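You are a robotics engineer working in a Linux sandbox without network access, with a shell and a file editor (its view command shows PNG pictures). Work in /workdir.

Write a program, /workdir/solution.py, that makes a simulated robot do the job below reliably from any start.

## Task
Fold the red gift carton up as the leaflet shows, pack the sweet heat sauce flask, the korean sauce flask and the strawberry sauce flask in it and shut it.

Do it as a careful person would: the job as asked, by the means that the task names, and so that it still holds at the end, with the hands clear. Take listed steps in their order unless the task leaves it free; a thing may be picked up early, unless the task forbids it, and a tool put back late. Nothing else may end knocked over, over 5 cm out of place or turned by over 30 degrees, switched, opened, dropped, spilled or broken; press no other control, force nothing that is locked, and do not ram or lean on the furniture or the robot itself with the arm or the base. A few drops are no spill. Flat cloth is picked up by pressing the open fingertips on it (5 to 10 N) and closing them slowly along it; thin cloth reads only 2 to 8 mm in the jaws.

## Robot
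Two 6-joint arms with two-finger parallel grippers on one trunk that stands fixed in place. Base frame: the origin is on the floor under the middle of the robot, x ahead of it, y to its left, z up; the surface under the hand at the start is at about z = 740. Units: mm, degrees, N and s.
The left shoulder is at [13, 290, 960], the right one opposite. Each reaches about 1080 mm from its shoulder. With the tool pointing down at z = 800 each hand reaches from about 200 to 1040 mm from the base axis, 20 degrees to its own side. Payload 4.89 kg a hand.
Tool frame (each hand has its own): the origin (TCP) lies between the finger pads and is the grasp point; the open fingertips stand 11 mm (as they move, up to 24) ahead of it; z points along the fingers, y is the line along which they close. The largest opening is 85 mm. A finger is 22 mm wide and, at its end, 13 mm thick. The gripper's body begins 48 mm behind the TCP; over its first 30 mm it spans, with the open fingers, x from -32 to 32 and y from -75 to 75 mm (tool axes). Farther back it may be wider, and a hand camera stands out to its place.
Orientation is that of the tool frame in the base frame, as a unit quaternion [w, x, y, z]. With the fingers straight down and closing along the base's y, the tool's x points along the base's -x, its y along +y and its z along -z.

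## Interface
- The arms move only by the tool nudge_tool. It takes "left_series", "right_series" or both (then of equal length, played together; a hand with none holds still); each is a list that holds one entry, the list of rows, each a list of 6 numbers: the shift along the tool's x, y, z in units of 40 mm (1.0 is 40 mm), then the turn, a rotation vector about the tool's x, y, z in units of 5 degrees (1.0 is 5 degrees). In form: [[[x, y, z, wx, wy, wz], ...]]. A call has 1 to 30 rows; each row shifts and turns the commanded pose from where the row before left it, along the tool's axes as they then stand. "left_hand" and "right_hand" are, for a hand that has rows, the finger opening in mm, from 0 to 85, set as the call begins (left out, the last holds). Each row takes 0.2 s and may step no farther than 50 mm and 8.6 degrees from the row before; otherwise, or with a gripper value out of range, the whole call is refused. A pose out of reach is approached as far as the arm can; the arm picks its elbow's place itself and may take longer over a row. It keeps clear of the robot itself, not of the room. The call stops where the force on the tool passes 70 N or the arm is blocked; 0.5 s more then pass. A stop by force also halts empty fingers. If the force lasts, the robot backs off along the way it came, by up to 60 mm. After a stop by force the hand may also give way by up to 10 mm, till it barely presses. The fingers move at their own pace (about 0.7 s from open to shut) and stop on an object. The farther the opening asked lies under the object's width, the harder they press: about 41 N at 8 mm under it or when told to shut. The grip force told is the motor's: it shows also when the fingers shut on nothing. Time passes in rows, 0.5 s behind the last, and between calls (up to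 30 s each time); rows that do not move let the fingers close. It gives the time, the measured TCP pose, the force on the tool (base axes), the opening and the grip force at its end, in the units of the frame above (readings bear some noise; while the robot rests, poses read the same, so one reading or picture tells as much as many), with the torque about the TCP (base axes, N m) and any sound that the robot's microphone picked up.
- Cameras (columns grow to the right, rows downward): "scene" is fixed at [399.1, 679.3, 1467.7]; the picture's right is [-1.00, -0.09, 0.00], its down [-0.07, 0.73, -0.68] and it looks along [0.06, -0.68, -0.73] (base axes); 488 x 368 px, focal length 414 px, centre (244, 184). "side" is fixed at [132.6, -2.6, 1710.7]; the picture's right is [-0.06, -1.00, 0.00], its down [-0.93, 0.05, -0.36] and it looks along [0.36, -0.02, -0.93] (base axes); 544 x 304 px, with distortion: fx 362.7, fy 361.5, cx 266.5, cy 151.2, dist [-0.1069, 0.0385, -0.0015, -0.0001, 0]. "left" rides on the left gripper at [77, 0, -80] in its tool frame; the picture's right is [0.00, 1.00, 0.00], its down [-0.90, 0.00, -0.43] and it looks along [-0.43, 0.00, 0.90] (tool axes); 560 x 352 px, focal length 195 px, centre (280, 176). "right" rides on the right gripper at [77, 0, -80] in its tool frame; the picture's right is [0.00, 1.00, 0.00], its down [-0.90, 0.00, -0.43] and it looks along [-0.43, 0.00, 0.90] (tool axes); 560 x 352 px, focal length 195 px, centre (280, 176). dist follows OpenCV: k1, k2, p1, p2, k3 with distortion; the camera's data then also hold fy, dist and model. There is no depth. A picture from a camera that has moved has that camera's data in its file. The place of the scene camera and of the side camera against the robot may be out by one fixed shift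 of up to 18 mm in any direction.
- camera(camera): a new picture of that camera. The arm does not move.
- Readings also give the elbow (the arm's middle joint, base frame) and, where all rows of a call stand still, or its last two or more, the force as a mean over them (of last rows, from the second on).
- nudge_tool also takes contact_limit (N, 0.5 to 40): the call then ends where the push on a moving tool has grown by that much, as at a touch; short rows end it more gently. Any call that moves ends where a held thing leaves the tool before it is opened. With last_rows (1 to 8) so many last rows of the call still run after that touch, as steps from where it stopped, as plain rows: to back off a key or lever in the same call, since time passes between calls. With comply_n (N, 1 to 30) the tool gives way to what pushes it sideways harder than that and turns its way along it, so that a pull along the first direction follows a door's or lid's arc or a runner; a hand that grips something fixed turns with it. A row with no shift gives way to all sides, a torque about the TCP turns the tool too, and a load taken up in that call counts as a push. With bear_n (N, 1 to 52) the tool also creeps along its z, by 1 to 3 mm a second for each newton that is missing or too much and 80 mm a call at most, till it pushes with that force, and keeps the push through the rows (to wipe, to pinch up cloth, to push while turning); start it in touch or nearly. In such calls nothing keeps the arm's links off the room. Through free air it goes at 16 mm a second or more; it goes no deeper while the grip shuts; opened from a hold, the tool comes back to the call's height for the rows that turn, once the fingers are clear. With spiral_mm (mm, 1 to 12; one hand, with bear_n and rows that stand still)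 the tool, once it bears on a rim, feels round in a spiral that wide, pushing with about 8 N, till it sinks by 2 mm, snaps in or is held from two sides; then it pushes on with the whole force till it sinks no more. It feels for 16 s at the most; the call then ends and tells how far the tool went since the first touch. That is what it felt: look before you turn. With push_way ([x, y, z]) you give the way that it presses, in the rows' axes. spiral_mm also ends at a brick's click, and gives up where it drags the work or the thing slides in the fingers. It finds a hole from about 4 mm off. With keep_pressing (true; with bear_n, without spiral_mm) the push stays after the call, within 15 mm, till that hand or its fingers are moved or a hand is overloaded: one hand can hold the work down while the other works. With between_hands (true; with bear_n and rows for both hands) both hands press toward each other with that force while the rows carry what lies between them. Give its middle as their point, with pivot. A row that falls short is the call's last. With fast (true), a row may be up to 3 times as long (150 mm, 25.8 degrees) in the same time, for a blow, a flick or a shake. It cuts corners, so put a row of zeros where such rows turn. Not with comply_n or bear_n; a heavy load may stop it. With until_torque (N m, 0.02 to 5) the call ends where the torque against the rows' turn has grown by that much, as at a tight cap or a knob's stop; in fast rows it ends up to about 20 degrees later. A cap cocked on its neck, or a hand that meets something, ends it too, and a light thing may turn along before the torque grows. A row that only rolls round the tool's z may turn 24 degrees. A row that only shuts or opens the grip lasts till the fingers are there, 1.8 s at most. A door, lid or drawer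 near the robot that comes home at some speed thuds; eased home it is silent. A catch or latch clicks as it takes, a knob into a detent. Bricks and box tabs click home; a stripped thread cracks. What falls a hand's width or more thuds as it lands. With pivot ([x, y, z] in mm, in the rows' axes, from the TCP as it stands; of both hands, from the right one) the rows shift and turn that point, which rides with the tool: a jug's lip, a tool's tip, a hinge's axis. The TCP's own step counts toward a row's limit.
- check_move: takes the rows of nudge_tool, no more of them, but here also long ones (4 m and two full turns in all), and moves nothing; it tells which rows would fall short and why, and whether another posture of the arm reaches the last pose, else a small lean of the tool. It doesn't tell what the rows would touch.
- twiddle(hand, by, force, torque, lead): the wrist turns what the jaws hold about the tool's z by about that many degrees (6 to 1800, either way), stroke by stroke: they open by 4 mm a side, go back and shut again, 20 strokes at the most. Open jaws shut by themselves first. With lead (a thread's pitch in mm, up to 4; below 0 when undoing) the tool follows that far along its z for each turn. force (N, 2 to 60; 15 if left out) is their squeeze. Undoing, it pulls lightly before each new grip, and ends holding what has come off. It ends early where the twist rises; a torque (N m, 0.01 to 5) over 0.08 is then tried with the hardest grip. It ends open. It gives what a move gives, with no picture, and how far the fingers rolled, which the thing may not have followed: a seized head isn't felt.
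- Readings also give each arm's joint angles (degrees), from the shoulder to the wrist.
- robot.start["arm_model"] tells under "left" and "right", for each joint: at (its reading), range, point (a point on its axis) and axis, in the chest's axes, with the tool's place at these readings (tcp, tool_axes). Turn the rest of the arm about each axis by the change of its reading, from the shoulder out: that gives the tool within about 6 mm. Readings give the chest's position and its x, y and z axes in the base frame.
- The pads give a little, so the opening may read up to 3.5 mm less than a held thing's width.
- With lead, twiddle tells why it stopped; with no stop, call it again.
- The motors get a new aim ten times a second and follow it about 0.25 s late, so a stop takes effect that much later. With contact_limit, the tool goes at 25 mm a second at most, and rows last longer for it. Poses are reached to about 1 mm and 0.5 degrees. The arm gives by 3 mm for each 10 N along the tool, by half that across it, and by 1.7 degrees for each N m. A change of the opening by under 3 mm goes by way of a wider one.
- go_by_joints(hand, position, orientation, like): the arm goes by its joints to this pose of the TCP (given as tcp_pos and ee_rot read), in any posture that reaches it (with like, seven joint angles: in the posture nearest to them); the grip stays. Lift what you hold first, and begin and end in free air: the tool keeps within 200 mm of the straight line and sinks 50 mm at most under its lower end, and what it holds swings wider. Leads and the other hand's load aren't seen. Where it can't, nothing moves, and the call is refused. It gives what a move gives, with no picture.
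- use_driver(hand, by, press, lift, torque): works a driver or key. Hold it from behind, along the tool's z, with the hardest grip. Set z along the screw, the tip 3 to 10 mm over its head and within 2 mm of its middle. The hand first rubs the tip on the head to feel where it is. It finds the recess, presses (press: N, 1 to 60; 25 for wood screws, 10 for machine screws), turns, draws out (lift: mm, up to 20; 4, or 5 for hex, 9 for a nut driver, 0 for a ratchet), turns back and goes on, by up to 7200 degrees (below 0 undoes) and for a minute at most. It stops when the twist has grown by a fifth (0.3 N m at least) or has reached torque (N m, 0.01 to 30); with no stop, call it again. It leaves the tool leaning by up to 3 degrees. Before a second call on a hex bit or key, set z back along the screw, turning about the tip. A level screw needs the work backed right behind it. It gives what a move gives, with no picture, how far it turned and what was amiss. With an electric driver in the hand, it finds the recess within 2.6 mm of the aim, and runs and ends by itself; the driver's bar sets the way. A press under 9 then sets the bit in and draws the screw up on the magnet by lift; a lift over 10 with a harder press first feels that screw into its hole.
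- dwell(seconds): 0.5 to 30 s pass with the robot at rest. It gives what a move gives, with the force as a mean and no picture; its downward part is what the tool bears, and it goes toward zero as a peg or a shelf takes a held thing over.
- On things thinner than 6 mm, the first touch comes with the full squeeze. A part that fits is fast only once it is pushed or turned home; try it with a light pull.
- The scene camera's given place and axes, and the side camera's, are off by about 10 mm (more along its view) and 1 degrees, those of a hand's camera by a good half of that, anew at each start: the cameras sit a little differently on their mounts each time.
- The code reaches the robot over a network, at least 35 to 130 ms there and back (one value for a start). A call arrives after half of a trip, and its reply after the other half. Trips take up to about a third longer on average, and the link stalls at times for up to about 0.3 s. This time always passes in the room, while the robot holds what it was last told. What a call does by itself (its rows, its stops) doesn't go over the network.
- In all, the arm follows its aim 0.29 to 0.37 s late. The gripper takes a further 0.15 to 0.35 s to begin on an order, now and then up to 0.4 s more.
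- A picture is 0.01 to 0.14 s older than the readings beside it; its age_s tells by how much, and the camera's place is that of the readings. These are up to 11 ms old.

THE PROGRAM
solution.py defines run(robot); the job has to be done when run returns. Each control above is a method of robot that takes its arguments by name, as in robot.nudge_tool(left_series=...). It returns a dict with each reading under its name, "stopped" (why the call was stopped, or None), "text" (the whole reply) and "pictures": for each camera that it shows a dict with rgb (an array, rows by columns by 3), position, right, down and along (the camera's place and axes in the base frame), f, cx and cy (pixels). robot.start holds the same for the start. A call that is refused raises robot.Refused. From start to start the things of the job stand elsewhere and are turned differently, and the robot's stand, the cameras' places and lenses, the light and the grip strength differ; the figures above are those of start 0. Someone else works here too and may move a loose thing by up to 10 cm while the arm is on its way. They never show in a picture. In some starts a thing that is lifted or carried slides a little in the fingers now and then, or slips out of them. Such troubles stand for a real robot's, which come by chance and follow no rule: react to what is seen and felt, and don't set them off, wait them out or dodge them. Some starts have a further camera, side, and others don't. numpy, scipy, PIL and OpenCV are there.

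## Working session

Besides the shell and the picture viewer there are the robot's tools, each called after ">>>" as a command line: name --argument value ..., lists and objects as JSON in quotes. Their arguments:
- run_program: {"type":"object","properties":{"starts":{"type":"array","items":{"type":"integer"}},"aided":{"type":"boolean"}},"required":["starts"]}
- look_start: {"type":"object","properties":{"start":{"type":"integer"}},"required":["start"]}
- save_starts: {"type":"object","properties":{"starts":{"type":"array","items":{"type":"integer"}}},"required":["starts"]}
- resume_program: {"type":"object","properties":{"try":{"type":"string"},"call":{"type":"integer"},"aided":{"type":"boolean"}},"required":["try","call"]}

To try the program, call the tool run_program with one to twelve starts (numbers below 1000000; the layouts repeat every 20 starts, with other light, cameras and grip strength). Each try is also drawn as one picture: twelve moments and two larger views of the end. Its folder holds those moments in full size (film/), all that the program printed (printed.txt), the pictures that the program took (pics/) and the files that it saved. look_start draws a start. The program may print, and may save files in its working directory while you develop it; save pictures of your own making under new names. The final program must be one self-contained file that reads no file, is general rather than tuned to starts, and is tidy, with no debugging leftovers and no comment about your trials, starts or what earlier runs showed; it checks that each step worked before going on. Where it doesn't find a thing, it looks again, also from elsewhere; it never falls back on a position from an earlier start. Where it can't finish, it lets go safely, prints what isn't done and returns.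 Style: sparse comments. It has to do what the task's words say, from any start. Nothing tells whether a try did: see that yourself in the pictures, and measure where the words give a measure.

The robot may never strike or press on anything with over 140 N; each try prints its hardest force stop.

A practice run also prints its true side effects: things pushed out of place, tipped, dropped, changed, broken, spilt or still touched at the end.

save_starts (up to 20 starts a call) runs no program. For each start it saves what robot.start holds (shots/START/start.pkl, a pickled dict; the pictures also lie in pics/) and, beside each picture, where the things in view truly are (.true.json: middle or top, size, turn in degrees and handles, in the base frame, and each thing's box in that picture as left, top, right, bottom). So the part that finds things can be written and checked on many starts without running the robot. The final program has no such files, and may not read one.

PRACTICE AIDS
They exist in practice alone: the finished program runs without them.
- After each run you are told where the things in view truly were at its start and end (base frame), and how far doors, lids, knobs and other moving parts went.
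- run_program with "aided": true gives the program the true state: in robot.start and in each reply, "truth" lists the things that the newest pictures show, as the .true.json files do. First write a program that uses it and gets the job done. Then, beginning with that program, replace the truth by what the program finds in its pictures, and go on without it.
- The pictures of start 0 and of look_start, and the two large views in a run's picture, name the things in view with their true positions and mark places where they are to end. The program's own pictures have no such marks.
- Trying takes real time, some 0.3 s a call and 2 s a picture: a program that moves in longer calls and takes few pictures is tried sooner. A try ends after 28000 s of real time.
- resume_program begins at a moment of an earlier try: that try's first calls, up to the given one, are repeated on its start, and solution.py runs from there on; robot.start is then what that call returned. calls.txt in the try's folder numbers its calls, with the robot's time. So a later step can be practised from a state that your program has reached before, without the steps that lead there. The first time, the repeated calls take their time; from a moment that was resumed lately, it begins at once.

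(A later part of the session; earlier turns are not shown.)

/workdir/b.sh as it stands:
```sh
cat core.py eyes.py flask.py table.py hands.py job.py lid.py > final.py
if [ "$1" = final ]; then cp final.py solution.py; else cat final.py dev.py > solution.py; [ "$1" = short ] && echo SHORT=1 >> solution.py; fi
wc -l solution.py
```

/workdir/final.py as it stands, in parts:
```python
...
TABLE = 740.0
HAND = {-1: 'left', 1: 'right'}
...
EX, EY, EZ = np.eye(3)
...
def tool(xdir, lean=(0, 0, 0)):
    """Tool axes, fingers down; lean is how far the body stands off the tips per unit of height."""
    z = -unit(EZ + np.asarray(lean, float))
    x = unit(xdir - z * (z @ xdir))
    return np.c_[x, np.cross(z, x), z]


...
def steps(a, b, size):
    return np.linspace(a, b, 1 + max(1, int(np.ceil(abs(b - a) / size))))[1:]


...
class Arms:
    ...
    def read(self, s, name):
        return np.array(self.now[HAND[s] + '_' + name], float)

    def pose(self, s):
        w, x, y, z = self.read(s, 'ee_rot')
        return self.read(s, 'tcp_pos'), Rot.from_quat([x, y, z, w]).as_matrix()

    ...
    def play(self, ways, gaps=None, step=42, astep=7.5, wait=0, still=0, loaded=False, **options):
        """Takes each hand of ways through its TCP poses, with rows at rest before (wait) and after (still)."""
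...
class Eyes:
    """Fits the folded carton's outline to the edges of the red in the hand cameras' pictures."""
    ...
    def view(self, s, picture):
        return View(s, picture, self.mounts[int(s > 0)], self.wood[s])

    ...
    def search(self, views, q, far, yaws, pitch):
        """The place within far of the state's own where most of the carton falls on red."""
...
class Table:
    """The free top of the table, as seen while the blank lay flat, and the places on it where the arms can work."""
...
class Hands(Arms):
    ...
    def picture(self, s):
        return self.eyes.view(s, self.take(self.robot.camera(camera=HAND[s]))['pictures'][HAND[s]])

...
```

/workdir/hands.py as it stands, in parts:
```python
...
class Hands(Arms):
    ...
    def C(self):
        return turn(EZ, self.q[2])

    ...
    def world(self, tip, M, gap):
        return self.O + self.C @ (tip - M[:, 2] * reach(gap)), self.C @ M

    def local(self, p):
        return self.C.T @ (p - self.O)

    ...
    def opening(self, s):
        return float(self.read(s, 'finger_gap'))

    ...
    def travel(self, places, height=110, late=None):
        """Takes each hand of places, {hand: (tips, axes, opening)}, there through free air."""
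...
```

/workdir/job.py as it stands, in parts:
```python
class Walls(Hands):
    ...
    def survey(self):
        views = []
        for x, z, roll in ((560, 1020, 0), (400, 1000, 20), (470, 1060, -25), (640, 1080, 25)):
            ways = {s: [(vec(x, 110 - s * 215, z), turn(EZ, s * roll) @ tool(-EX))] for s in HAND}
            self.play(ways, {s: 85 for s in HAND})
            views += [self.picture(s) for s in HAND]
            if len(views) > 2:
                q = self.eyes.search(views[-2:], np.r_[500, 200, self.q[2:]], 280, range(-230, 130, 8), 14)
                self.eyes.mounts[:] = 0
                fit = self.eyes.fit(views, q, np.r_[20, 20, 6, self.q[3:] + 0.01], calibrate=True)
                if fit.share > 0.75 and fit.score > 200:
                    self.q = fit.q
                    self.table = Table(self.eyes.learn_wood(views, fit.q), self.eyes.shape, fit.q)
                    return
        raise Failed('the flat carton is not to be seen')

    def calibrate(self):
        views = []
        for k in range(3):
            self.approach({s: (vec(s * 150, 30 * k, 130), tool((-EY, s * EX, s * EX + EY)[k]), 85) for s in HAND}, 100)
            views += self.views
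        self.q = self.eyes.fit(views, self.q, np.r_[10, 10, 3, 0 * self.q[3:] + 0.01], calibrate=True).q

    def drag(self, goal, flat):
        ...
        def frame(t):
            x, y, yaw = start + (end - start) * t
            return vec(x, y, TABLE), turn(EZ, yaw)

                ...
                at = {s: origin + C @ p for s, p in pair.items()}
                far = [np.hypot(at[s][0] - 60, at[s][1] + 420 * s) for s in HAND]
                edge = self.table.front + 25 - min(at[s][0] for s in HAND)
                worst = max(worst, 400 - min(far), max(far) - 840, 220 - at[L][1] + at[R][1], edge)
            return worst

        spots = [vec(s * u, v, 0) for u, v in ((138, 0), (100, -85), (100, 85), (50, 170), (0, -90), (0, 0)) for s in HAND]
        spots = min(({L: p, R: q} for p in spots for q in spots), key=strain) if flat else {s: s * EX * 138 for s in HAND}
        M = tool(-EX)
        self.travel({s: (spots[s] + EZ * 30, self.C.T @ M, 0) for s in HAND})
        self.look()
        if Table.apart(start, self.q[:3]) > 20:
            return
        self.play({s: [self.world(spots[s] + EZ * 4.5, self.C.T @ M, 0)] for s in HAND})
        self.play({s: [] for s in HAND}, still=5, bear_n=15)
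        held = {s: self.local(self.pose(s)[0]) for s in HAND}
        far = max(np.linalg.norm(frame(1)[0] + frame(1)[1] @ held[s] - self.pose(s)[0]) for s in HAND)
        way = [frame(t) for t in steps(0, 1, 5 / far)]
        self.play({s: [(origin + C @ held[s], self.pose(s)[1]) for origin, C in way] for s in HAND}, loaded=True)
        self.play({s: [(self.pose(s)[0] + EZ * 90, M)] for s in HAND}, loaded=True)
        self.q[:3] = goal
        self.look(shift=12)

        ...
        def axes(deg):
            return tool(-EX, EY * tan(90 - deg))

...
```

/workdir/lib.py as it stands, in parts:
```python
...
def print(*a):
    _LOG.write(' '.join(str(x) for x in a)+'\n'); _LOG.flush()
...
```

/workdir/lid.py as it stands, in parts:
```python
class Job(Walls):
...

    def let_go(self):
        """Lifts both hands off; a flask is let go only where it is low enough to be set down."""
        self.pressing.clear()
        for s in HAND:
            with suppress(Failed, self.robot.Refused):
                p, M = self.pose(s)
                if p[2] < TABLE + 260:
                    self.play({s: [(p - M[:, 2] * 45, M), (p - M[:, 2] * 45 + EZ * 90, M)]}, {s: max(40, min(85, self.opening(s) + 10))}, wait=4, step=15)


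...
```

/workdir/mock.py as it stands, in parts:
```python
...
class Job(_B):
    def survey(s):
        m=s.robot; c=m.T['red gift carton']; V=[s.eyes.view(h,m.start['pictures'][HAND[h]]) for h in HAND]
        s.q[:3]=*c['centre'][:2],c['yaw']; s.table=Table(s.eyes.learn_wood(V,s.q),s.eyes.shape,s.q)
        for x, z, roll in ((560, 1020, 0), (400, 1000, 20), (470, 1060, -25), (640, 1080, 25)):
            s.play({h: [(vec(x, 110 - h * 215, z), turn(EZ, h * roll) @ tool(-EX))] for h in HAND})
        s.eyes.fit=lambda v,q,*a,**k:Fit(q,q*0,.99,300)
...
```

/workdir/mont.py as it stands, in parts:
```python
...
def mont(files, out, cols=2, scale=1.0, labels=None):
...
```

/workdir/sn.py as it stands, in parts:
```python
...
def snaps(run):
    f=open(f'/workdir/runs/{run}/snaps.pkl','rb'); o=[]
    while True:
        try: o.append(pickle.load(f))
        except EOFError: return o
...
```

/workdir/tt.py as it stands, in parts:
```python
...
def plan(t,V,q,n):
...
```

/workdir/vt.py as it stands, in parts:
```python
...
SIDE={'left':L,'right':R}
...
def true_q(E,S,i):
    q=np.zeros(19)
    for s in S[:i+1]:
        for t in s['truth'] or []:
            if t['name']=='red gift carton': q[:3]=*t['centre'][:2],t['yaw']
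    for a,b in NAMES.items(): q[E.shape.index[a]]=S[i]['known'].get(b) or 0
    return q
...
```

```bash
cd /workdir && cat vt.py mont.py sn.py
```

```text
exec(open('/workdir/final.py').read())
import time,sys,pickle,json,glob
from sn import *; from mont import mont
np.set_printoptions(precision=1,suppress=True,linewidth=220)
SIDE={'left':L,'right':R}
NAMES={'front':'front wall','back':'back wall','lid':'lid','flap':'tuck flap'}
for h in SIDE:
    for a,b in {'front ear':'front ear','back ear':'back ear','wing':'lid wing','outer':'outer wall','top':'wall top','inner':'inner wall'}.items(): NAMES[h+' '+a]=h+' '+b
def true_q(E,S,i):
    q=np.zeros(19)
    for s in S[:i+1]:
        for t in s['truth'] or []:
            if t['name']=='red gift carton': q[:3]=*t['centre'][:2],t['yaw']
    for a,b in NAMES.items(): q[E.shape.index[a]]=S[i]['known'].get(b) or 0
    return q
def draw(E,v,q,span=1.5,k=2):
    im=cv2.resize(v.picture['rgb'][:,:,::-1],None,fx=k,fy=k,interpolation=cv2.INTER_CUBIC); im=np.clip(im*1.3,0,255).astype(np.uint8)
    P,uv,c,cover=E.outline(v,*E.shape.fold(q))
    for p,z in zip(uv,c[:,2]):
        if z>12 and abs(p).max()<2000: cv2.circle(im,tuple(int(x) for x in (p*k-.5)*8),8,(255,255,0),-1,cv2.LINE_AA,3)
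    return im
def calib(run,S=None):
    S=S or snaps(run); E=Eyes()
    sv=[E.view(SIDE[s['cam']],pic(s)) for s in S if s['tag']=='survey']
    t=time.time(); q=np.zeros(19); q[:2]=500,200
    q=E.search(sv,q,280,range(-180,180,6),14); t1=time.time()-t
    q=E.fit(sv,q,np.r_[20,20,6,np.full(16,.01)],True)[0]
    E.learn_wood(sv,q); i=[i for i,s in enumerate(S) if s['tag']=='survey'][0]
    print(run,'survey',q[:3],true_q(E,S,i)[:3],'%.1fs'%t1,E.mounts.ravel(),E.wood[L]*100,E.wood[R]*100)
    I=[i for i,s in enumerate(S) if s['tag']=='travel first'][:6]
    V=[E.view(SIDE[S[i]['cam']],pic(S[i])) for i in I]; tq=true_q(E,S,I[0]); t=time.time()
    q,sd,share,score=E.fit(V,tq+np.r_[3,-3,1,np.zeros(16)],np.r_[20,20,6,np.full(16,.01)],True)
    print('   calib',q[:3],tq[:3],sd[:3]*10,E.mounts.ravel(),'%.2f %d %.1fs'%(share,score,time.time()-t),[round(float(np.median(abs(E.edges(v,q,1.5)[0]))),2) for v in V])
    return E,S,V,q
if __name__=='__main__':
    for run in sys.argv[1:]: E,S,V,q=calib(run)
    mont([draw(E,v,q) for v in V[:4]],'v/a.png',2,1)
import sys, cv2, numpy as np
def mont(files, out, cols=2, scale=1.0, labels=None):
    ims=[cv2.imread(f) if isinstance(f,str) else f for f in files]
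    ims=[cv2.resize(i,None,fx=scale,fy=scale,interpolation=cv2.INTER_CUBIC) for i in ims]
    h=max(i.shape[0] for i in ims); w=max(i.shape[1] for i in ims)
    rows=(len(ims)+cols-1)//cols
    M=np.zeros((rows*h,cols*w,3),np.uint8)
    for k,i in enumerate(ims):
        r,c=divmod(k,cols); M[r*h:r*h+i.shape[0],c*w:c*w+i.shape[1]]=i
        if labels: cv2.putText(M,str(labels[k]),(c*w+4,r*h+16),cv2.FONT_HERSHEY_SIMPLEX,0.5,(0,255,255),1)
    cv2.imwrite(out,M)
if __name__=='__main__':
    out=sys.argv[1]; cols=int(sys.argv[2]); sc=float(sys.argv[3]); fs=sys.argv[4:]
    mont(fs,out,cols,sc,[f[-28:] for f in fs])
import pickle,cv2,numpy as np
def snaps(run):
    f=open(f'/workdir/runs/{run}/snaps.pkl','rb'); o=[]
    while True:
        try: o.append(pickle.load(f))
        except EOFError: return o
def pic(s):
    p=dict(s['pic']); p['rgb']=cv2.imdecode(p['rgb'],1); return p
```

```bash
cd /workdir && cat > tt2.py <<'E'
from tt import *
def surv(run):
    S=snaps(run); E=Eyes(); I=[i for i,s in enumerate(S) if s['tag'].startswith('survey')]
    nx=S[I[-1]+1]; E.mounts=nx['mounts'].copy(); E.wood=nx['wood']
    V=[E.view(SIDE[S[i]['cam']],pic(S[i])) for i in I]
    return E,V,true_q(E,S,I[-1])
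if __name__=='__main__':
    ims=[]
    for run in sys.argv[1:]:
        E,V,q=surv(run); ims.append(plan(Table(V,E.shape,q),V,q,run))
        if len(sys.argv)<6: ims+=[cv2.resize(np.where(v.wood[...,None],v.picture['rgb'][:,:,::-1],v.picture['rgb'][:,:,::-1]//2+np.uint8((80,0,0))),(560,380)) for v in V[:4]]
    mont(ims,'v/a.png',5 if len(sys.argv)<6 else 4,.7)
E
python3 tt2.py 045_start4 045_start12 045_start14 045_start19
```

```text
045_start4 210.0 845.0 now 80 [505. 191. -86.] [424. 186. -70.] rub 15 A -21 (as B 66) B [504. 250. -90.] -6 1.3s
045_start12 210.0 850.0 now 188 [439.  84.  -8.] [420. 170. -38.] [432. 186. -68.] rub -5 A -21 (as B 58) B [504. 250. -86.] -11 1.3s
045_start14 260.0 900.0 now 280 [530. 227.  15.] [480. 250.  -8.] [464. 282. -76.] rub 14 A -21 (as B 26) B [528. 274. -84.] -22 1.3s
045_start19 305.0 950.0 now 96 [464. 153. -31.] [504. 250. -86.] rub 25 A -24 (as B -14) B [512. 250. -86.] -22 0.9s
```

View /workdir/v/a.png

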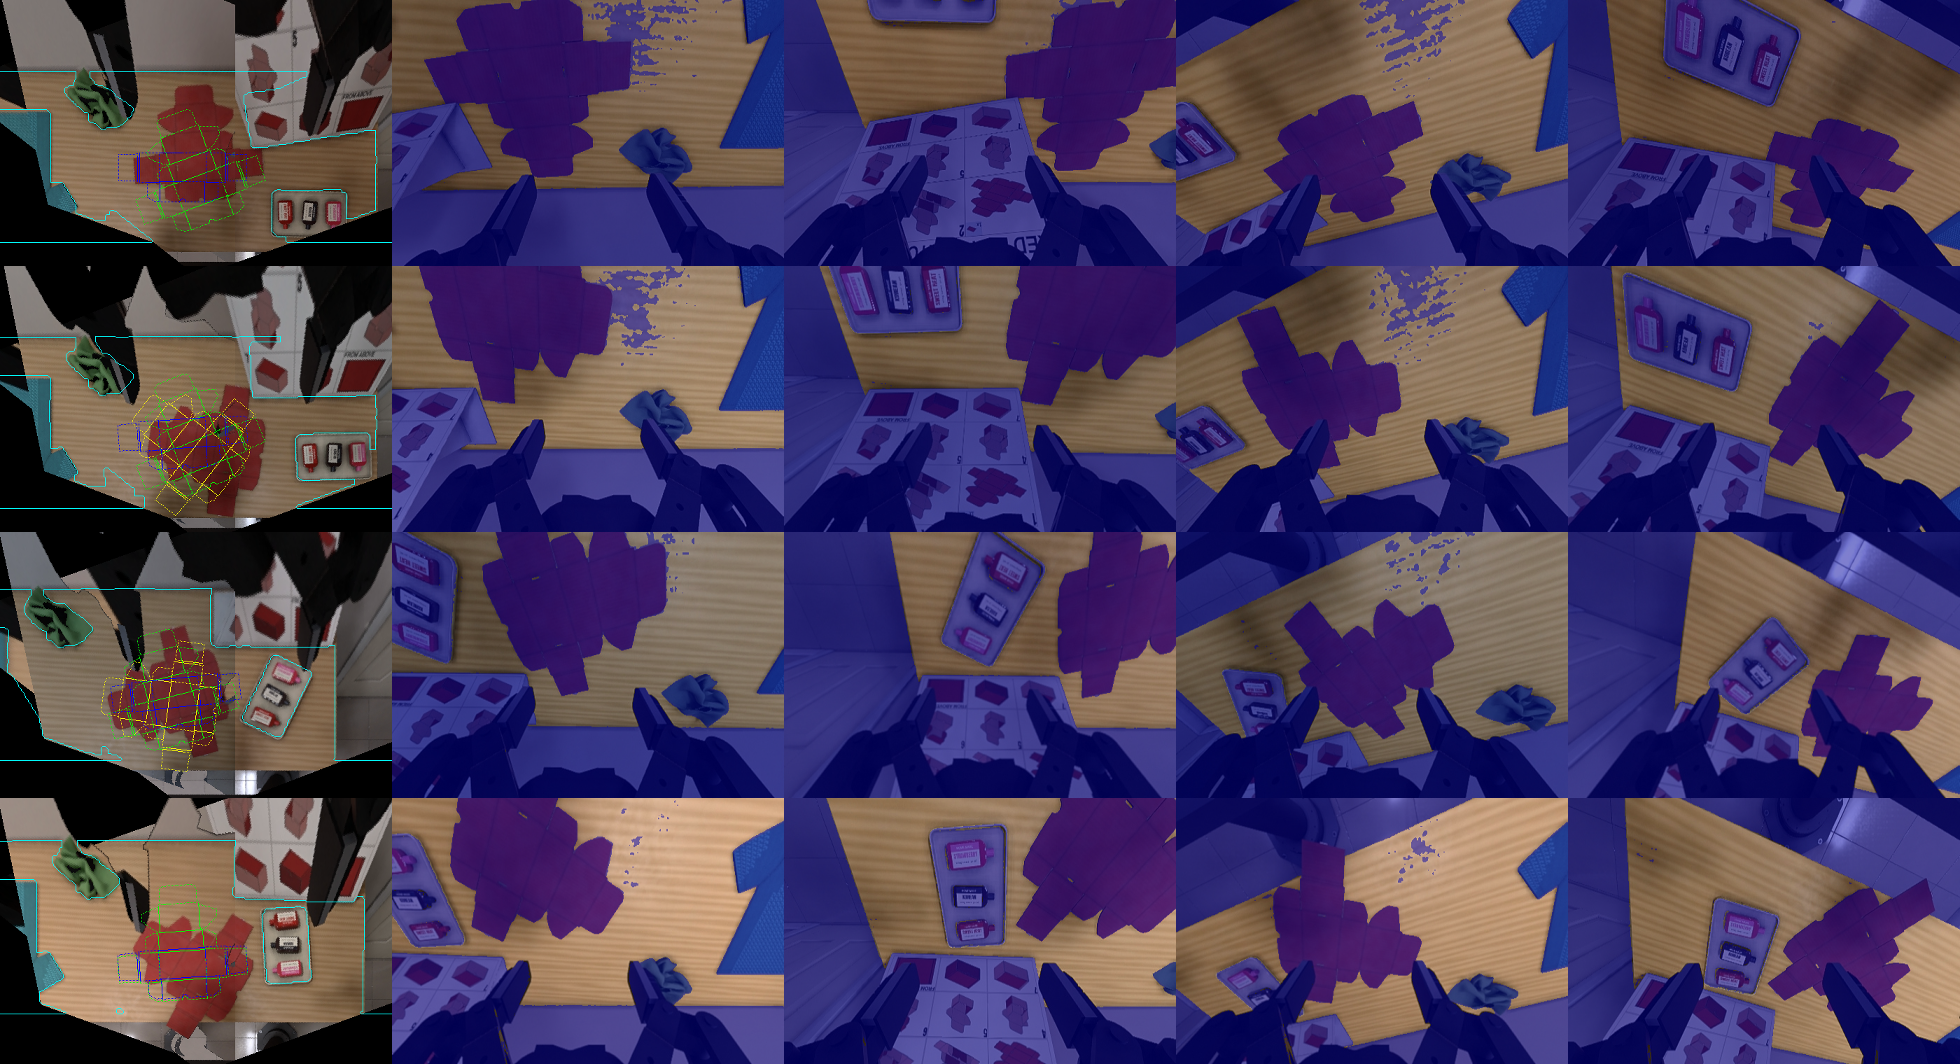

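```bash
cd /workdir && python3 - <<'E'
s=open('job.py').read()
s=s.replace("""        M = tool(-EX)
        self.travel({s: (spots[s] + EZ * 30, self.C.T @ M, 0) for s in HAND})""","""        M = frame(0.5)[1].T @ tool(-EX)
        self.travel({s: (spots[s] + EZ * 30, M, 0) for s in HAND})""")
s=s.replace("""        self.play({s: [self.world(spots[s] + EZ * 4.5, self.C.T @ M, 0)] for s in HAND})""","""        self.play({s: [self.world(spots[s] + EZ * 4.5, M, 0)] for s in HAND})""")
s=s.replace("""        held = {s: self.local(self.pose(s)[0]) for s in HAND}
        far = max(np.linalg.norm(frame(1)[0] + frame(1)[1] @ held[s] - self.pose(s)[0]) for s in HAND)
        way = [frame(t) for t in steps(0, 1, 5 / far)]
        self.play({s: [(origin + C @ held[s], self.pose(s)[1]) for origin, C in way] for s in HAND}, loaded=True)
        self.play({s: [(self.pose(s)[0] + EZ * 90, M)] for s in HAND}, loaded=True)
""","""        held = {s: self.local(self.pose(s)[0]) for s in HAND}
        far = max(np.linalg.norm(frame(1)[0] + frame(1)[1] @ held[s] - self.pose(s)[0]) for s in HAND)
        way = [frame(t) for t in steps(0, 1, 5 / far)]
        self.play({s: [(origin + C @ held[s], C @ self.axes(s)) for origin, C in way] for s in HAND}, loaded=True)
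        self.play({s: [(self.pose(s)[0] + EZ * h, self.pose(s)[1]) for h in (8, 90)] for s in HAND}, loaded=True)
""")
s=s.replace("            if len(views) > 2:","            if len(views) > 4:")
s=s.replace("q = self.eyes.search(views[-2:], ","q = self.eyes.search(views[2:], ")
s=s.replace("((560, 1020, 0), (400, 1000, 20), (470, 1060, -25), (640, 1080, 25))","((560, 1020, 0), (470, 1050, -25), (400, 1000, 20), (640, 1080, 25), (450, 1100, 0))")
open('job.py','w').write(s)
s=open('lid.py').read()
i=s.index("    def let_go"); j=s.index("\n\ndef run")
s=s[:i]+'''    def let_go(self):
        self.pressing.clear()
        for s in HAND:
            with suppress(Failed, self.robot.Refused):
                p, M = self.pose(s)
                if p[2] < TABLE + 260:
                    away = p - M[:, 2] * 45
                    self.play({s: [(away, M), (away + EZ * 90, M)]}, {s: np.clip(self.opening(s) + 10, 40, 85)}, wait=4, step=15)
'''+s[j:]
open('lid.py','w').write(s)
s=open('mock.py').read()
s=s.replace("((560, 1020, 0), (400, 1000, 20), (470, 1060, -25), (640, 1080, 25))","((560, 1020, 0), (470, 1050, -25), (400, 1000, 20), (640, 1080, 25), (450, 1100, 0))")
open('mock.py','w').write(s)
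E
./b.sh && python3 mock.py 13 11 && python3 - <<'E'
import subprocess
print(subprocess.run("cd /workdir; diff <(sed -n '/def raise_edge/,$p' old/hands.py) <(sed -n '/def raise_edge/,$p' hands.py); ls old",shell=True,executable='bash',capture_output=True,text=True).stdout)
E
```

```text
1312 solution.py
start 13
   drag [514. 301.   8.] [520. 354. -58.]
   drag [519. 344. -46.] [520. 354. -58.]
     41 back_wall.calibrate.approach reach 10 r@150,59,141
   drag [520. 354. -58.] [528. 338. -80.]
    308 inner_walls.seat.approach arms 20 knuck-knuck@-35,0,104
    331 inner_walls.travel     arms 20 knuck-knuck@-35,0,104
    338 inner_walls.tuck       arms -1 knuck-knuck@62,0,57
    343 inner_walls.latch.bear arms 10 knuck-knuck@79,12,40
    345 inner_walls.bear       arms 11 knuck-knuck@79,15,28
    348 inner_walls.roll.approach arms 22 knuck-knuck@-35,0,53
    361 inner_walls.tuck       arms 30 knuck-knuck@-62,0,57
The carton is folded, packed and shut.
  end 541 s 248 calls 105 pictures
start 11
   drag [671. 186.   1.] [560. 218. -88.]
   drag [604. 205. -53.] [560. 218. -88.]
   drag [560. 218. -88.] [584. 242. -92.]
    311 inner_walls.seat.approach arms 20 knuck-knuck@-35,0,105
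    335 inner_walls.travel     arms 20 knuck-knuck@-35,0,104
    342 inner_walls.tuck       arms -1 knuck-knuck@62,0,57
    346 inner_walls.latch.bear arms 10 knuck-knuck@79,12,40
    348 inner_walls.bear       arms 11 knuck-knuck@79,15,28
    352 inner_walls.roll.approach arms 22 knuck-knuck@-35,0,53
    365 inner_walls.tuck       arms 30 knuck-knuck@-61,0,57
The carton is folded, packed and shut.
  end 551 s 252 calls 105 pictures
1,2c1,5
<     def raise_edge(self, s, edge, out, lengths, M, half):
<         """Presses the shut fingers on a flat panel's cut end and swings it up by friction."""
---
>     def raise_edge(self, s, edge, out, lengths, M):
>         """Presses the fingers' side on a flat panel's cut end and swings it up by friction."""
>         def way(deg):
>             return out * cos(deg) + EZ * sin(deg)
> 
4,5c7
<         start = edge + out * (half + 6)
<         way = lambda deg: out * cos(deg) + EZ * sin(deg)
---
>         start = edge + out * 17
14d15
<             self.show('edge', s)
19d19
<                 self.check('rise %d' % part[-1], s)
25a26
>             self.look()
core.py
dev.py
hands.py
job.py
lid.py
m.py
```

```bash
cd /workdir && sed -i 's/vec(s \* 150, 30 \* k, 130)/vec(s * 150, 15 * k, 130)/' job.py && ./b.sh
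```

```text
1312 solution.py
```

>>> run_program --starts '[200,207,213,217]' --aided true

```text
start 200: the program ran to its end; ended at 563 s after 302 calls; force stops 0; side effects: none; picture: runs/046_start200/film.png
truly, at the start (base frame, mm): red gift carton middle [472.0, 133.0, 741.0], turned -77.0 degrees; sweet heat sauce flask middle [569.0, -274.0, 752.0], turned 79.0 degrees; red gift carton inside top [475.0, 133.0, 743.0], turned -77.0 degrees; korean sauce flask middle [490.0, -254.0, 752.0], turned 72.0 degrees; strawberry sauce flask middle [410.0, -233.0, 752.0], turned 78.0 degrees; red gift carton tuck flap middle [719.0, 190.0, 741.0], turned to -0.0 degrees (shut 90.0, open 0.0); red gift carton left lid wing middle [617.0, 267.0, 741.0], turned to 0.0 degrees (shut 90.0, open 0.0); red gift carton lid middle [640.0, 172.0, 741.0], turned to -0.0 degrees (shut 90.0, open 0.0); red gift carton left back ear middle [532.0, 252.0, 741.0], turned to 0.0 degrees (shut 90.0, open 0.0); red gift carton back wall middle [556.0, 152.0, 741.0], turned to -0.0 degrees (shut 90.0, open 0.0); red gift carton right lid wing middle [661.0, 76.0, 741.0], turned to 0.0 degrees (shut 90.0, open 0.0); gift carton leaflet middle [803.0, -158.0, 873.0], turned -85.0 degrees; red gift carton right back ear middle [578.0, 52.0, 741.0], turned to 0.0 degrees (shut 90.0, open 0.0); red gift carton left outer wall middle [445.0, 248.0, 741.0], turned to 0.0 degrees (shut 90.0, open 0.0); cream flask tray middle [489.0, -256.0, 747.0], turned 76.0 degrees; red gift carton left wall top middle [436.0, 286.0, 741.0], turned to -0.0 degrees (shut 90.0, open 0.0)
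truly, at the end (base frame, mm): red gift carton middle [521.0, 236.0, 741.0], turned -88.0 degrees; sweet heat sauce flask middle [569.0, -274.0, 752.0], turned 79.0 degrees; red gift carton inside top [525.0, 236.0, 743.0], turned -88.0 degrees; korean sauce flask middle [490.0, -254.0, 752.0], turned 72.0 degrees; strawberry sauce flask middle [410.0, -233.0, 752.0], turned 78.0 degrees; cream flask tray middle [489.0, -256.0, 747.0], turned 76.0 degrees; gift carton leaflet middle [803.0, -158.0, 873.0], turned -85.0 degrees; red gift carton left lid wing middle [612.0, 337.0, 844.0], turned to -0.0 degrees (shut 90.0, open 0.0); red gift carton left wall top middle [518.0, 316.0, 812.0], turned to 93.0 degrees (shut 90.0, open 0.0); red gift carton left outer wall middle [517.0, 319.0, 777.0], turned to 89.6 degrees (shut 90.0, open 0.0); red gift carton left front ear middle [487.0, 314.0, 777.0], turned to 89.4 degrees (shut 90.0, open 0.0); red gift carton left inner wall middle [518.0, 312.0, 778.0], turned to 86.4 degrees (shut 90.0, open 0.0); red gift carton left back ear middle [549.0, 317.0, 777.0], turned to 89.4 degrees (shut 90.0, open 0.0); red gift carton tuck flap middle [678.0, 242.0, 898.0], turned to 0.9 degrees (shut 90.0, open 0.0); red gift carton lid middle [616.0, 239.0, 845.0], turned to -44.3 degrees (shut 90.0, open 0.0); red gift carton front wall middle [467.0, 233.0, 777.0], turned to 86.4 degrees (shut 90.0, open 0.0)
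truly, parts that move: red gift carton tuck flap turns from 90 (shut) to 0 (open) degrees: -0 at the start, -17.7 to 66 on the way, 0.9 at the end; red gift carton left lid wing turns from 90 (shut) to 0 (open) degrees: 0 at the start, 0 to 0 on the way, -0 at the end; red gift carton lid turns from 90 (shut) to 0 (open) degrees: -0 at the start, -86.5 to 6 on the way, -44.3 at the end; red gift carton left back ear turns from 90 (shut) to 0 (open) degrees: 0 at the start, -78.8 to 148.7 on the way, 89.4 at the end; red gift carton back wall turns from 90 (shut) to 0 (open) degrees: -0 at the start, -0.1 to 166.1 on the way, 84.9 at the end; red gift carton right lid wing turns from 90 (shut) to 0 (open) degrees: 0 at the start, 0 to 0 on the way, 0 at the end; red gift carton right back ear turns from 90 (shut) to 0 (open) degrees: 0 at the start, -78.8 to 146.2 on the way, 89.4 at the end; red gift carton left outer wall turns from 90 (shut) to 0 (open) degrees: 0 at the start, -0.2 to 90.4 on the way, 89.6 at the end
Stopped: the sweet heat flask cannot be picked up. Not done: pack the sweet heat flask, pack the korean flask, pack the strawberry flask, fold the wings, fold the tuck flap, shut the lid.

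start 207: the program ran to its end; ended at 714 s after 409 calls; force stops 0; side effects: none; picture: runs/046_start207/film.png
truly, at the start (base frame, mm): red gift carton middle [403.0, 247.0, 741.0], turned -81.0 degrees; sweet heat sauce flask middle [509.0, -207.0, 752.0], turned 54.0 degrees; red gift carton inside top [407.0, 248.0, 743.0], turned -81.0 degrees; korean sauce flask middle [445.0, -155.0, 752.0], turned 47.0 degrees; strawberry sauce flask middle [381.0, -103.0, 752.0], turned 53.0 degrees; red gift carton tuck flap middle [654.0, 286.0, 741.0], turned to -0.0 degrees (shut 90.0, open 0.0); red gift carton lid middle [573.0, 274.0, 741.0], turned to -0.0 degrees (shut 90.0, open 0.0); gift carton leaflet middle [716.0, -97.0, 873.0], turned -89.0 degrees; red gift carton left lid wing middle [557.0, 370.0, 741.0], turned to 0.0 degrees (shut 90.0, open 0.0); red gift carton right lid wing middle [587.0, 176.0, 741.0], turned to 0.0 degrees (shut 90.0, open 0.0); red gift carton back wall middle [489.0, 260.0, 741.0], turned to -0.0 degrees (shut 90.0, open 0.0); red gift carton left back ear middle [471.0, 362.0, 741.0], turned to 0.0 degrees (shut 90.0, open 0.0); red gift carton right back ear middle [503.0, 159.0, 741.0], turned to 0.0 degrees (shut 90.0, open 0.0); cream flask tray middle [443.0, -157.0, 747.0], turned 51.0 degrees; red gift carton left outer wall middle [384.0, 365.0, 741.0], turned to 0.0 degrees (shut 90.0, open 0.0); red gift carton right outer wall middle [421.0, 129.0, 741.0], turned to 0.0 degrees (shut 90.0, open 0.0)
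truly, at the end (base frame, mm): red gift carton middle [531.0, 238.0, 741.0], turned -88.0 degrees; sweet heat sauce flask middle [527.0, 238.0, 751.0], turned 93.0 degrees; red gift carton inside top [535.0, 239.0, 743.0], turned -88.0 degrees; korean sauce flask middle [526.0, 238.0, 768.0], turned 92.0 degrees; strawberry sauce flask middle [528.0, 238.0, 785.0], turned 91.0 degrees; red gift carton left wall top middle [529.0, 319.0, 812.0], turned to 91.7 degrees (shut 90.0, open 0.0); red gift carton right wall top middle [534.0, 158.0, 812.0], turned to 91.5 degrees (shut 90.0, open 0.0); red gift carton left lid wing middle [531.0, 311.0, 784.0], turned to 89.2 degrees (shut 90.0, open 0.0); red gift carton left outer wall middle [528.0, 322.0, 777.0], turned to 89.6 degrees (shut 90.0, open 0.0); red gift carton left front ear middle [498.0, 318.0, 777.0], turned to 89.4 degrees (shut 90.0, open 0.0); red gift carton left inner wall middle [529.0, 315.0, 778.0], turned to 87.7 degrees (shut 90.0, open 0.0); gift carton leaflet middle [716.0, -97.0, 873.0], turned -89.0 degrees; red gift carton right lid wing middle [536.0, 166.0, 784.0], turned to 89.2 degrees (shut 90.0, open 0.0); red gift carton right outer wall middle [534.0, 155.0, 777.0], turned to 89.6 degrees (shut 90.0, open 0.0); red gift carton left back ear middle [557.0, 319.0, 775.0], turned to 89.5 degrees (shut 90.0, open 0.0); red gift carton right front ear middle [503.0, 157.0, 777.0], turned to 89.4 degrees (shut 90.0, open 0.0)
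truly, parts that move: red gift carton tuck flap turns from 90 (shut) to 0 (open) degrees: -0 at the start, -17.1 to 122.8 on the way, 88 at the end; red gift carton lid turns from 90 (shut) to 0 (open) degrees: -0 at the start, -86.3 to 91.6 on the way, 91.5 at the end; red gift carton left lid wing turns from 90 (shut) to 0 (open) degrees: 0 at the start, 0 to 165.6 on the way, 89.2 at the end; red gift carton right lid wing turns from 90 (shut) to 0 (open) degrees: 0 at the start, 0 to 166.8 on the way, 89.2 at the end; red gift carton back wall turns from 90 (shut) to 0 (open) degrees: -0 at the start, -0.1 to 166 on the way, 84.1 at the end; red gift carton left back ear turns from 90 (shut) to 0 (open) degrees: 0 at the start, -78.8 to 148.9 on the way, 89.5 at the end; red gift carton right back ear turns from 90 (shut) to 0 (open) degrees: 0 at the start, -78.8 to 147.1 on the way, 89.5 at the end; red gift carton left outer wall turns from 90 (shut) to 0 (open) degrees: 0 at the start, -0.3 to 90.4 on the way, 89.6 at the end
Stopped: the lid does not stay shut. Not done: shut the lid.

start 213: the program ran to its end; ended at 717 s after 397 calls; force stops 0; side effects: none; picture: runs/046_start213/film.png
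truly, at the start (base frame, mm): red gift carton middle [514.0, 301.0, 741.0], turned 8.0 degrees; sweet heat sauce flask middle [552.0, -7.0, 752.0], turned 78.0 degrees; red gift carton inside top [514.0, 305.0, 743.0], turned 8.0 degrees; korean sauce flask middle [473.0, 14.0, 752.0], turned 71.0 degrees; strawberry sauce flask middle [393.0, 36.0, 752.0], turned 77.0 degrees; gift carton leaflet middle [752.0, -62.0, 873.0], turned -95.0 degrees; cream flask tray middle [472.0, 12.0, 747.0], turned 75.0 degrees; red gift carton right lid wing middle [588.0, 484.0, 741.0], turned to 0.0 degrees (shut 90.0, open 0.0); red gift carton lid middle [491.0, 472.0, 741.0], turned to -0.0 degrees (shut 90.0, open 0.0); red gift carton tuck flap middle [480.0, 553.0, 741.0], turned to -0.0 degrees (shut 90.0, open 0.0); red gift carton right back ear middle [604.0, 399.0, 741.0], turned to 0.0 degrees (shut 90.0, open 0.0); red gift carton back wall middle [502.0, 387.0, 741.0], turned to -0.0 degrees (shut 90.0, open 0.0); red gift carton left lid wing middle [394.0, 458.0, 741.0], turned to 0.0 degrees (shut 90.0, open 0.0); red gift carton right outer wall middle [632.0, 317.0, 741.0], turned to 0.0 degrees (shut 90.0, open 0.0); red gift carton right wall top middle [671.0, 322.0, 741.0], turned to -0.0 degrees (shut 90.0, open 0.0); green napkin middle [764.0, 691.0, 755.0]
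truly, at the end (base frame, mm): red gift carton middle [529.0, 239.0, 741.0], turned -89.0 degrees; sweet heat sauce flask middle [526.0, 239.0, 751.0], turned 90.0 degrees; red gift carton inside top [533.0, 239.0, 743.0], turned -89.0 degrees; korean sauce flask middle [524.0, 237.0, 768.0], turned 91.0 degrees; strawberry sauce flask middle [526.0, 237.0, 785.0], turned 90.0 degrees; red gift carton tuck flap middle [583.0, 239.0, 944.0], turned to -1.1 degrees (shut 90.0, open 0.0); red gift carton left lid wing middle [557.0, 310.0, 861.0], turned to 91.7 degrees (shut 90.0, open 0.0); red gift carton lid middle [584.0, 239.0, 862.0], turned to 4.0 degrees (shut 90.0, open 0.0); red gift carton right lid wing middle [559.0, 165.0, 861.0], turned to 84.7 degrees (shut 90.0, open 0.0); red gift carton left wall top middle [528.0, 319.0, 812.0], turned to 92.7 degrees (shut 90.0, open 0.0); red gift carton left outer wall middle [528.0, 322.0, 777.0], turned to 89.6 degrees (shut 90.0, open 0.0); red gift carton left back ear middle [559.0, 319.0, 777.0], turned to 89.4 degrees (shut 90.0, open 0.0); red gift carton left inner wall middle [528.0, 315.0, 778.0], turned to 86.7 degrees (shut 90.0, open 0.0); red gift carton left front ear middle [497.0, 318.0, 777.0], turned to 89.4 degrees (shut 90.0, open 0.0); red gift carton right wall top middle [531.0, 158.0, 812.0], turned to 92.6 degrees (shut 90.0, open 0.0); red gift carton back wall middle [583.0, 239.0, 777.0], turned to 86.9 degrees (shut 90.0, open 0.0)
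truly, parts that move: red gift carton right lid wing turns from 90 (shut) to 0 (open) degrees: 0 at the start, 0 to 163.6 on the way, 84.7 at the end; red gift carton lid turns from 90 (shut) to 0 (open) degrees: -0 at the start, -84.8 to 5.8 on the way, 4 at the end; red gift carton tuck flap turns from 90 (shut) to 0 (open) degrees: -0 at the start, -17.4 to 67.1 on the way, -1.1 at the end; red gift carton right back ear turns from 90 (shut) to 0 (open) degrees: 0 at the start, -78.7 to 147.2 on the way, 89.4 at the end; red gift carton back wall turns from 90 (shut) to 0 (open) degrees: -0 at the start, -0.1 to 166 on the way, 86.9 at the end; red gift carton left lid wing turns from 90 (shut) to 0 (open) degrees: 0 at the start, 0 to 166.8 on the way, 91.7 at the end; red gift carton right outer wall turns from 90 (shut) to 0 (open) degrees: 0 at the start, -3.4 to 92.3 on the way, 89.6 at the end; red gift carton right wall top turns from 90 (shut) to 0 (open) degrees: -0 at the start, -0 to 94.7 on the way, 92.6 at the end
Stopped: the left wing does not stay folded. Not done: fold the wings, fold the tuck flap, shut the lid.

start 217: the program ran to its end; ended at 778 s after 423 calls; force stops 1, the hardest at 70 N; side effects: none; picture: runs/046_start217/film.png
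truly, at the start (base frame, mm): red gift carton middle [507.0, 86.0, 741.0], turned -47.0 degrees; sweet heat sauce flask middle [526.0, -189.0, 752.0], turned -136.0 degrees; red gift carton inside top [510.0, 89.0, 743.0], turned -47.0 degrees; korean sauce flask middle [580.0, -251.0, 752.0], turned -143.0 degrees; strawberry sauce flask middle [633.0, -313.0, 752.0], turned -137.0 degrees; red gift carton lid middle [633.0, 203.0, 741.0], turned to -0.0 degrees (shut 90.0, open 0.0); red gift carton left lid wing middle [566.0, 275.0, 741.0], turned to 0.0 degrees (shut 90.0, open 0.0); red gift carton back wall middle [571.0, 145.0, 741.0], turned to -0.0 degrees (shut 90.0, open 0.0); red gift carton tuck flap middle [693.0, 259.0, 741.0], turned to -0.0 degrees (shut 90.0, open 0.0); red gift carton left back ear middle [500.0, 220.0, 741.0], turned to 0.0 degrees (shut 90.0, open 0.0); red gift carton right lid wing middle [699.0, 131.0, 741.0], turned to 0.0 degrees (shut 90.0, open 0.0); red gift carton right back ear middle [639.0, 69.0, 741.0], turned to 0.0 degrees (shut 90.0, open 0.0); red gift carton left outer wall middle [426.0, 173.0, 741.0], turned to 0.0 degrees (shut 90.0, open 0.0); red gift carton left wall top middle [399.0, 202.0, 741.0], turned to -0.0 degrees (shut 90.0, open 0.0); red gift carton right outer wall middle [588.0, -1.0, 741.0], turned to 0.0 degrees (shut 90.0, open 0.0); cream flask tray middle [582.0, -249.0, 747.0], turned -139.0 degrees
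truly, at the end (base frame, mm): red gift carton middle [495.0, 332.0, 741.0], turned -64.0 degrees; sweet heat sauce flask middle [494.0, 324.0, 751.0], turned -66.0 degrees; red gift carton inside top [498.0, 334.0, 743.0], turned -64.0 degrees; korean sauce flask middle [499.0, 324.0, 768.0], turned -66.0 degrees; strawberry sauce flask middle [496.0, 324.0, 785.0], turned -67.0 degrees; red gift carton tuck flap middle [518.0, 344.0, 918.0], turned to 83.1 degrees (shut 90.0, open 0.0); red gift carton left lid wing middle [487.0, 411.0, 863.0], turned to 84.6 degrees (shut 90.0, open 0.0); red gift carton lid middle [543.0, 356.0, 862.0], turned to -5.1 degrees (shut 90.0, open 0.0); red gift carton left wall top middle [459.0, 404.0, 812.0], turned to 90.8 degrees (shut 90.0, open 0.0); red gift carton right lid wing middle [553.0, 277.0, 863.0], turned to 84.0 degrees (shut 90.0, open 0.0); red gift carton left back ear middle [485.0, 416.0, 775.0], turned to 89.5 degrees (shut 90.0, open 0.0); red gift carton left outer wall middle [458.0, 407.0, 777.0], turned to 89.6 degrees (shut 90.0, open 0.0); red gift carton left inner wall middle [461.0, 401.0, 778.0], turned to 88.6 degrees (shut 90.0, open 0.0); red gift carton left front ear middle [432.0, 390.0, 777.0], turned to 89.4 degrees (shut 90.0, open 0.0); red gift carton back wall middle [540.0, 354.0, 777.0], turned to 91.0 degrees (shut 90.0, open 0.0); red gift carton right wall top middle [530.0, 260.0, 812.0], turned to 92.8 degrees (shut 90.0, open 0.0)
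truly, parts that move: red gift carton lid turns from 90 (shut) to 0 (open) degrees: -0 at the start, -99.4 to 27.3 on the way, -5.1 at the end; red gift carton left lid wing turns from 90 (shut) to 0 (open) degrees: 0 at the start, 0 to 164.7 on the way, 84.6 at the end; red gift carton back wall turns from 90 (shut) to 0 (open) degrees: -0 at the start, -0.1 to 166 on the way, 91 at the end; red gift carton tuck flap turns from 90 (shut) to 0 (open) degrees: -0 at the start, -18.3 to 141.7 on the way, 83.1 at the end; red gift carton left back ear turns from 90 (shut) to 0 (open) degrees: 0 at the start, -78.8 to 151.7 on the way, 89.5 at the end; red gift carton right lid wing turns from 90 (shut) to 0 (open) degrees: 0 at the start, 0 to 164.1 on the way, 84 at the end; red gift carton right back ear turns from 90 (shut) to 0 (open) degrees: 0 at the start, -78.8 to 148.2 on the way, 89.5 at the end; red gift carton left outer wall turns from 90 (shut) to 0 (open) degrees: 0 at the start, -0.2 to 90.4 on the way, 89.6 at the end
Stopped: the lid does not stay shut. Not done: shut the lid.
```

```bash
cd /workdir; grep -n "FLASK\|pick\|FAILED" runs/046_start200/log.txt | cut -c1-170 | head -40; echo; tail -32 runs/046_start207/log.txt | cut -c1-250
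```

```text
260:FLASK sweet heat seek:1045 (array([ 570.2, -274.5]), 80) ([569.0, -274.0, 752.0], 79.0, 0)
261:  pick:1055 travel r [511.3  25.   70. ] F [ 0.1 -0.2  0.6] g 70.6
262:FLASK sweet heat pick:1056 None ([569.0, -274.0, 752.0], 79.0, 0)
264:FLASK sweet heat seek:1045 (array([ 569.6, -274.4]), 80) ([569.0, -274.0, 752.0], 79.0, 0)
265:  pick:1055 travel r [511.3  28.1  71.4] F [-0.8  0.1 -0.1] g 70.6
266:FLASK sweet heat pick:1056 None ([569.0, -274.0, 752.0], 79.0, 0)
268:FLASK sweet heat seek:1045 None ([569.0, -274.0, 752.0], 79.0, 0)
270:FLASK sweet heat seek:1045 None ([569.0, -274.0, 752.0], 79.0, 0)
272:FLASK sweet heat seek:1045 None ([569.0, -274.0, 752.0], 79.0, 0)
274:FLASK sweet heat seek:1045 (array([ 569.3, -274.5]), 80) ([569.0, -274.0, 752.0], 79.0, 0)
275:  pick:1055 travel r [512.5  29.1  71.3] F [-0.1  0.1 -0.1] g 70.5
276:FLASK sweet heat pick:1056 None ([569.0, -274.0, 752.0], 79.0, 0)
277:FAILED the sweet heat flask cannot be picked up

  flap:1172 hold_down l [-87.2 -13.7  71.3] F [-1.  -6.2 26.1] g 0.3
  flap:1173 go r [ -0.4  53.7 195.4] F [-0.1  0.6 -0.5] g 16.0 other [-0.7 -5.3 26.1]
  flap:1174 grip r [ -0.6  54.2 195.8] F [-0.   0.3  0. ] g 3.4 other [-0.7 -5.2 26.1]
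  flap:1175 go r [ -0.4  76.3 163.8] F [-1.4  0.6  6.1] g 3.4 other [-1.2 -3.5 26. ]
  flap:1176 go r [ -0.1  18.  178.3] F [ 0.8 -1.   4.2] g 3.4 other [-1.4 -2.8 24.6]
  flap:1177 go r [ -0.3 -49.4 203.4] F [ 0.2 -0.4 -0.6] g 29.9 other [-1.  -3.3 24.2]
LOOK flap:1179 p102 t661 0.93 [528.8 234.6 -89. ] moved 2 err [ 1.4 -1.2] -0.0 | fr=87 ba=82 li=9 fl=57 lfe=89 lbe=89 lw=84 lo=89 lt=93 li=86 rfe=89 rbe=89 rw=83 ro=89 rt=93 ri=86
  shut:1196 go r [189.9 -40.7 204.9] F [0.1 0.1 0.3] g 0.0 other [-1.6 -2.8 26. ]
  shut:1197 travel r [ 88.6 -13.8  92. ] F [ 0.3  0.9 -0.3] g 0.0 other [-0.6 -2.4 24.9]
  shut:1198 hold_down r [ 88.4 -13.8  74.3] F [ 0.2 -1.   0.2] g 0.0 other [-1.1 -3.  25.2]
  shut:1198 hold_down r [ 86.6 -13.7  70.4] F [ 1.1 -2.2  6.7] g 0.0 other [-1.4 -2.1 24.6]
  shut:1198 hold_down r [ 86.1 -13.6  70.2] F [ 6.6 -5.  19.4] g 0.0 other [-1.3 -1.7 23.6]
  shut:1198 hold_down r [ 85.9 -13.6  70.1] F [ 7.4 -5.7 23.8] g 0.0 other [-1.3 -0.8 23.4]
  lift:642 go l [-86.3 -13.5  85.6] F [-0.9  0.8  0. ] g 0.3 other [ 8.  -6.5 24.3]
  shut:1199 approach l [-10.7  59.  211.4] F [-0.3  1.   0.8] g 56.5 other [ 7.4 -5.5 24.1]
LOOK shut:1199 p104 t680 0.92 [532.3 236.2 -89.4] moved 4 err [0.8 1.3] -0.4 | fr=86 ba=84 li=4 fl=56 lfe=89 lbe=89 lw=84 lo=89 lt=93 li=86 rfe=89 rbe=89 rw=84 ro=89 rt=93 ri=86
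  shut:1200 go l [ -9.7  35.4 172.3] F [-0.8  0.8  0.8] g 56.5 other [ 6.7 -4.8 23.6]
  shut:1201 go l [-10.3  -8.   86.4] F [0.2 4.4 2. ] g 58.1 other [ 5.2 -4.1 24. ]
   STOP stopped in row 8 (left hand): the held thing left the tool; the commanded pose is now the measured one
  shut:1203 go r [ 86.5 -15.7  70.1] F [ 6.  -4.9 14.9] g 0.0
  shut:1203 go r [ 86.4 -15.7  69.9] F [10.2 -6.5 23.3] g 0.0
  shut:1203 go r [ 86.3 -15.7  69.9] F [10.1 -7.  25.7] g 0.0
  shut:1203 go l [-10.2 -29.   84.5] F [-1.3 -0.2  3.9] g 56.2 other [10.1 -6.8 25.5]
  shut:1204 go l [-10.  -26.4  75.5] F [-0.7  1.4  7.5] g 57.6 other [ 9.3 -5.7 25.4]
  shut:1205 go l [-10.2 -28.4  99.9] F [-0.2 -0.7 -1.2] g 56.4 other [ 7.5 -4.5 25.1]
  lift:642 go r [ 85.1 -16.4  81.2] F [ 0.3 -0.8  0.2] g 0.0
  shut:1206 travel l [-234.7  -22.4  169.5] F [ 0.2 -0.4  0.1] g 56.4
  shut:1206 travel r [234.5 -19.9 170.2] F [ 0.2 -0.2 -0.4] g 0.0
LOOK shut:1208 p106 t706 0.98 [531.5 237.9 -88.3] moved 5 err [0.1 0.5] -0.3 | fr=87 ba=91 li=76 fl=95 lfe=89 lbe=89 lw=89 lo=89 lt=93 li=86 rfe=89 rbe=89 rw=89 ro=89 rt=93 ri=86
FAILED the lid does not stay shut
  let_go:1218 play l [-233.4  -16.9  307.5] F [ 0.6 -0.4  0.1] g 66.2
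  let_go:1218 play r [236.4 -22.5 306.5] F [-0.1  0.3 -0.2] g 39.9
```

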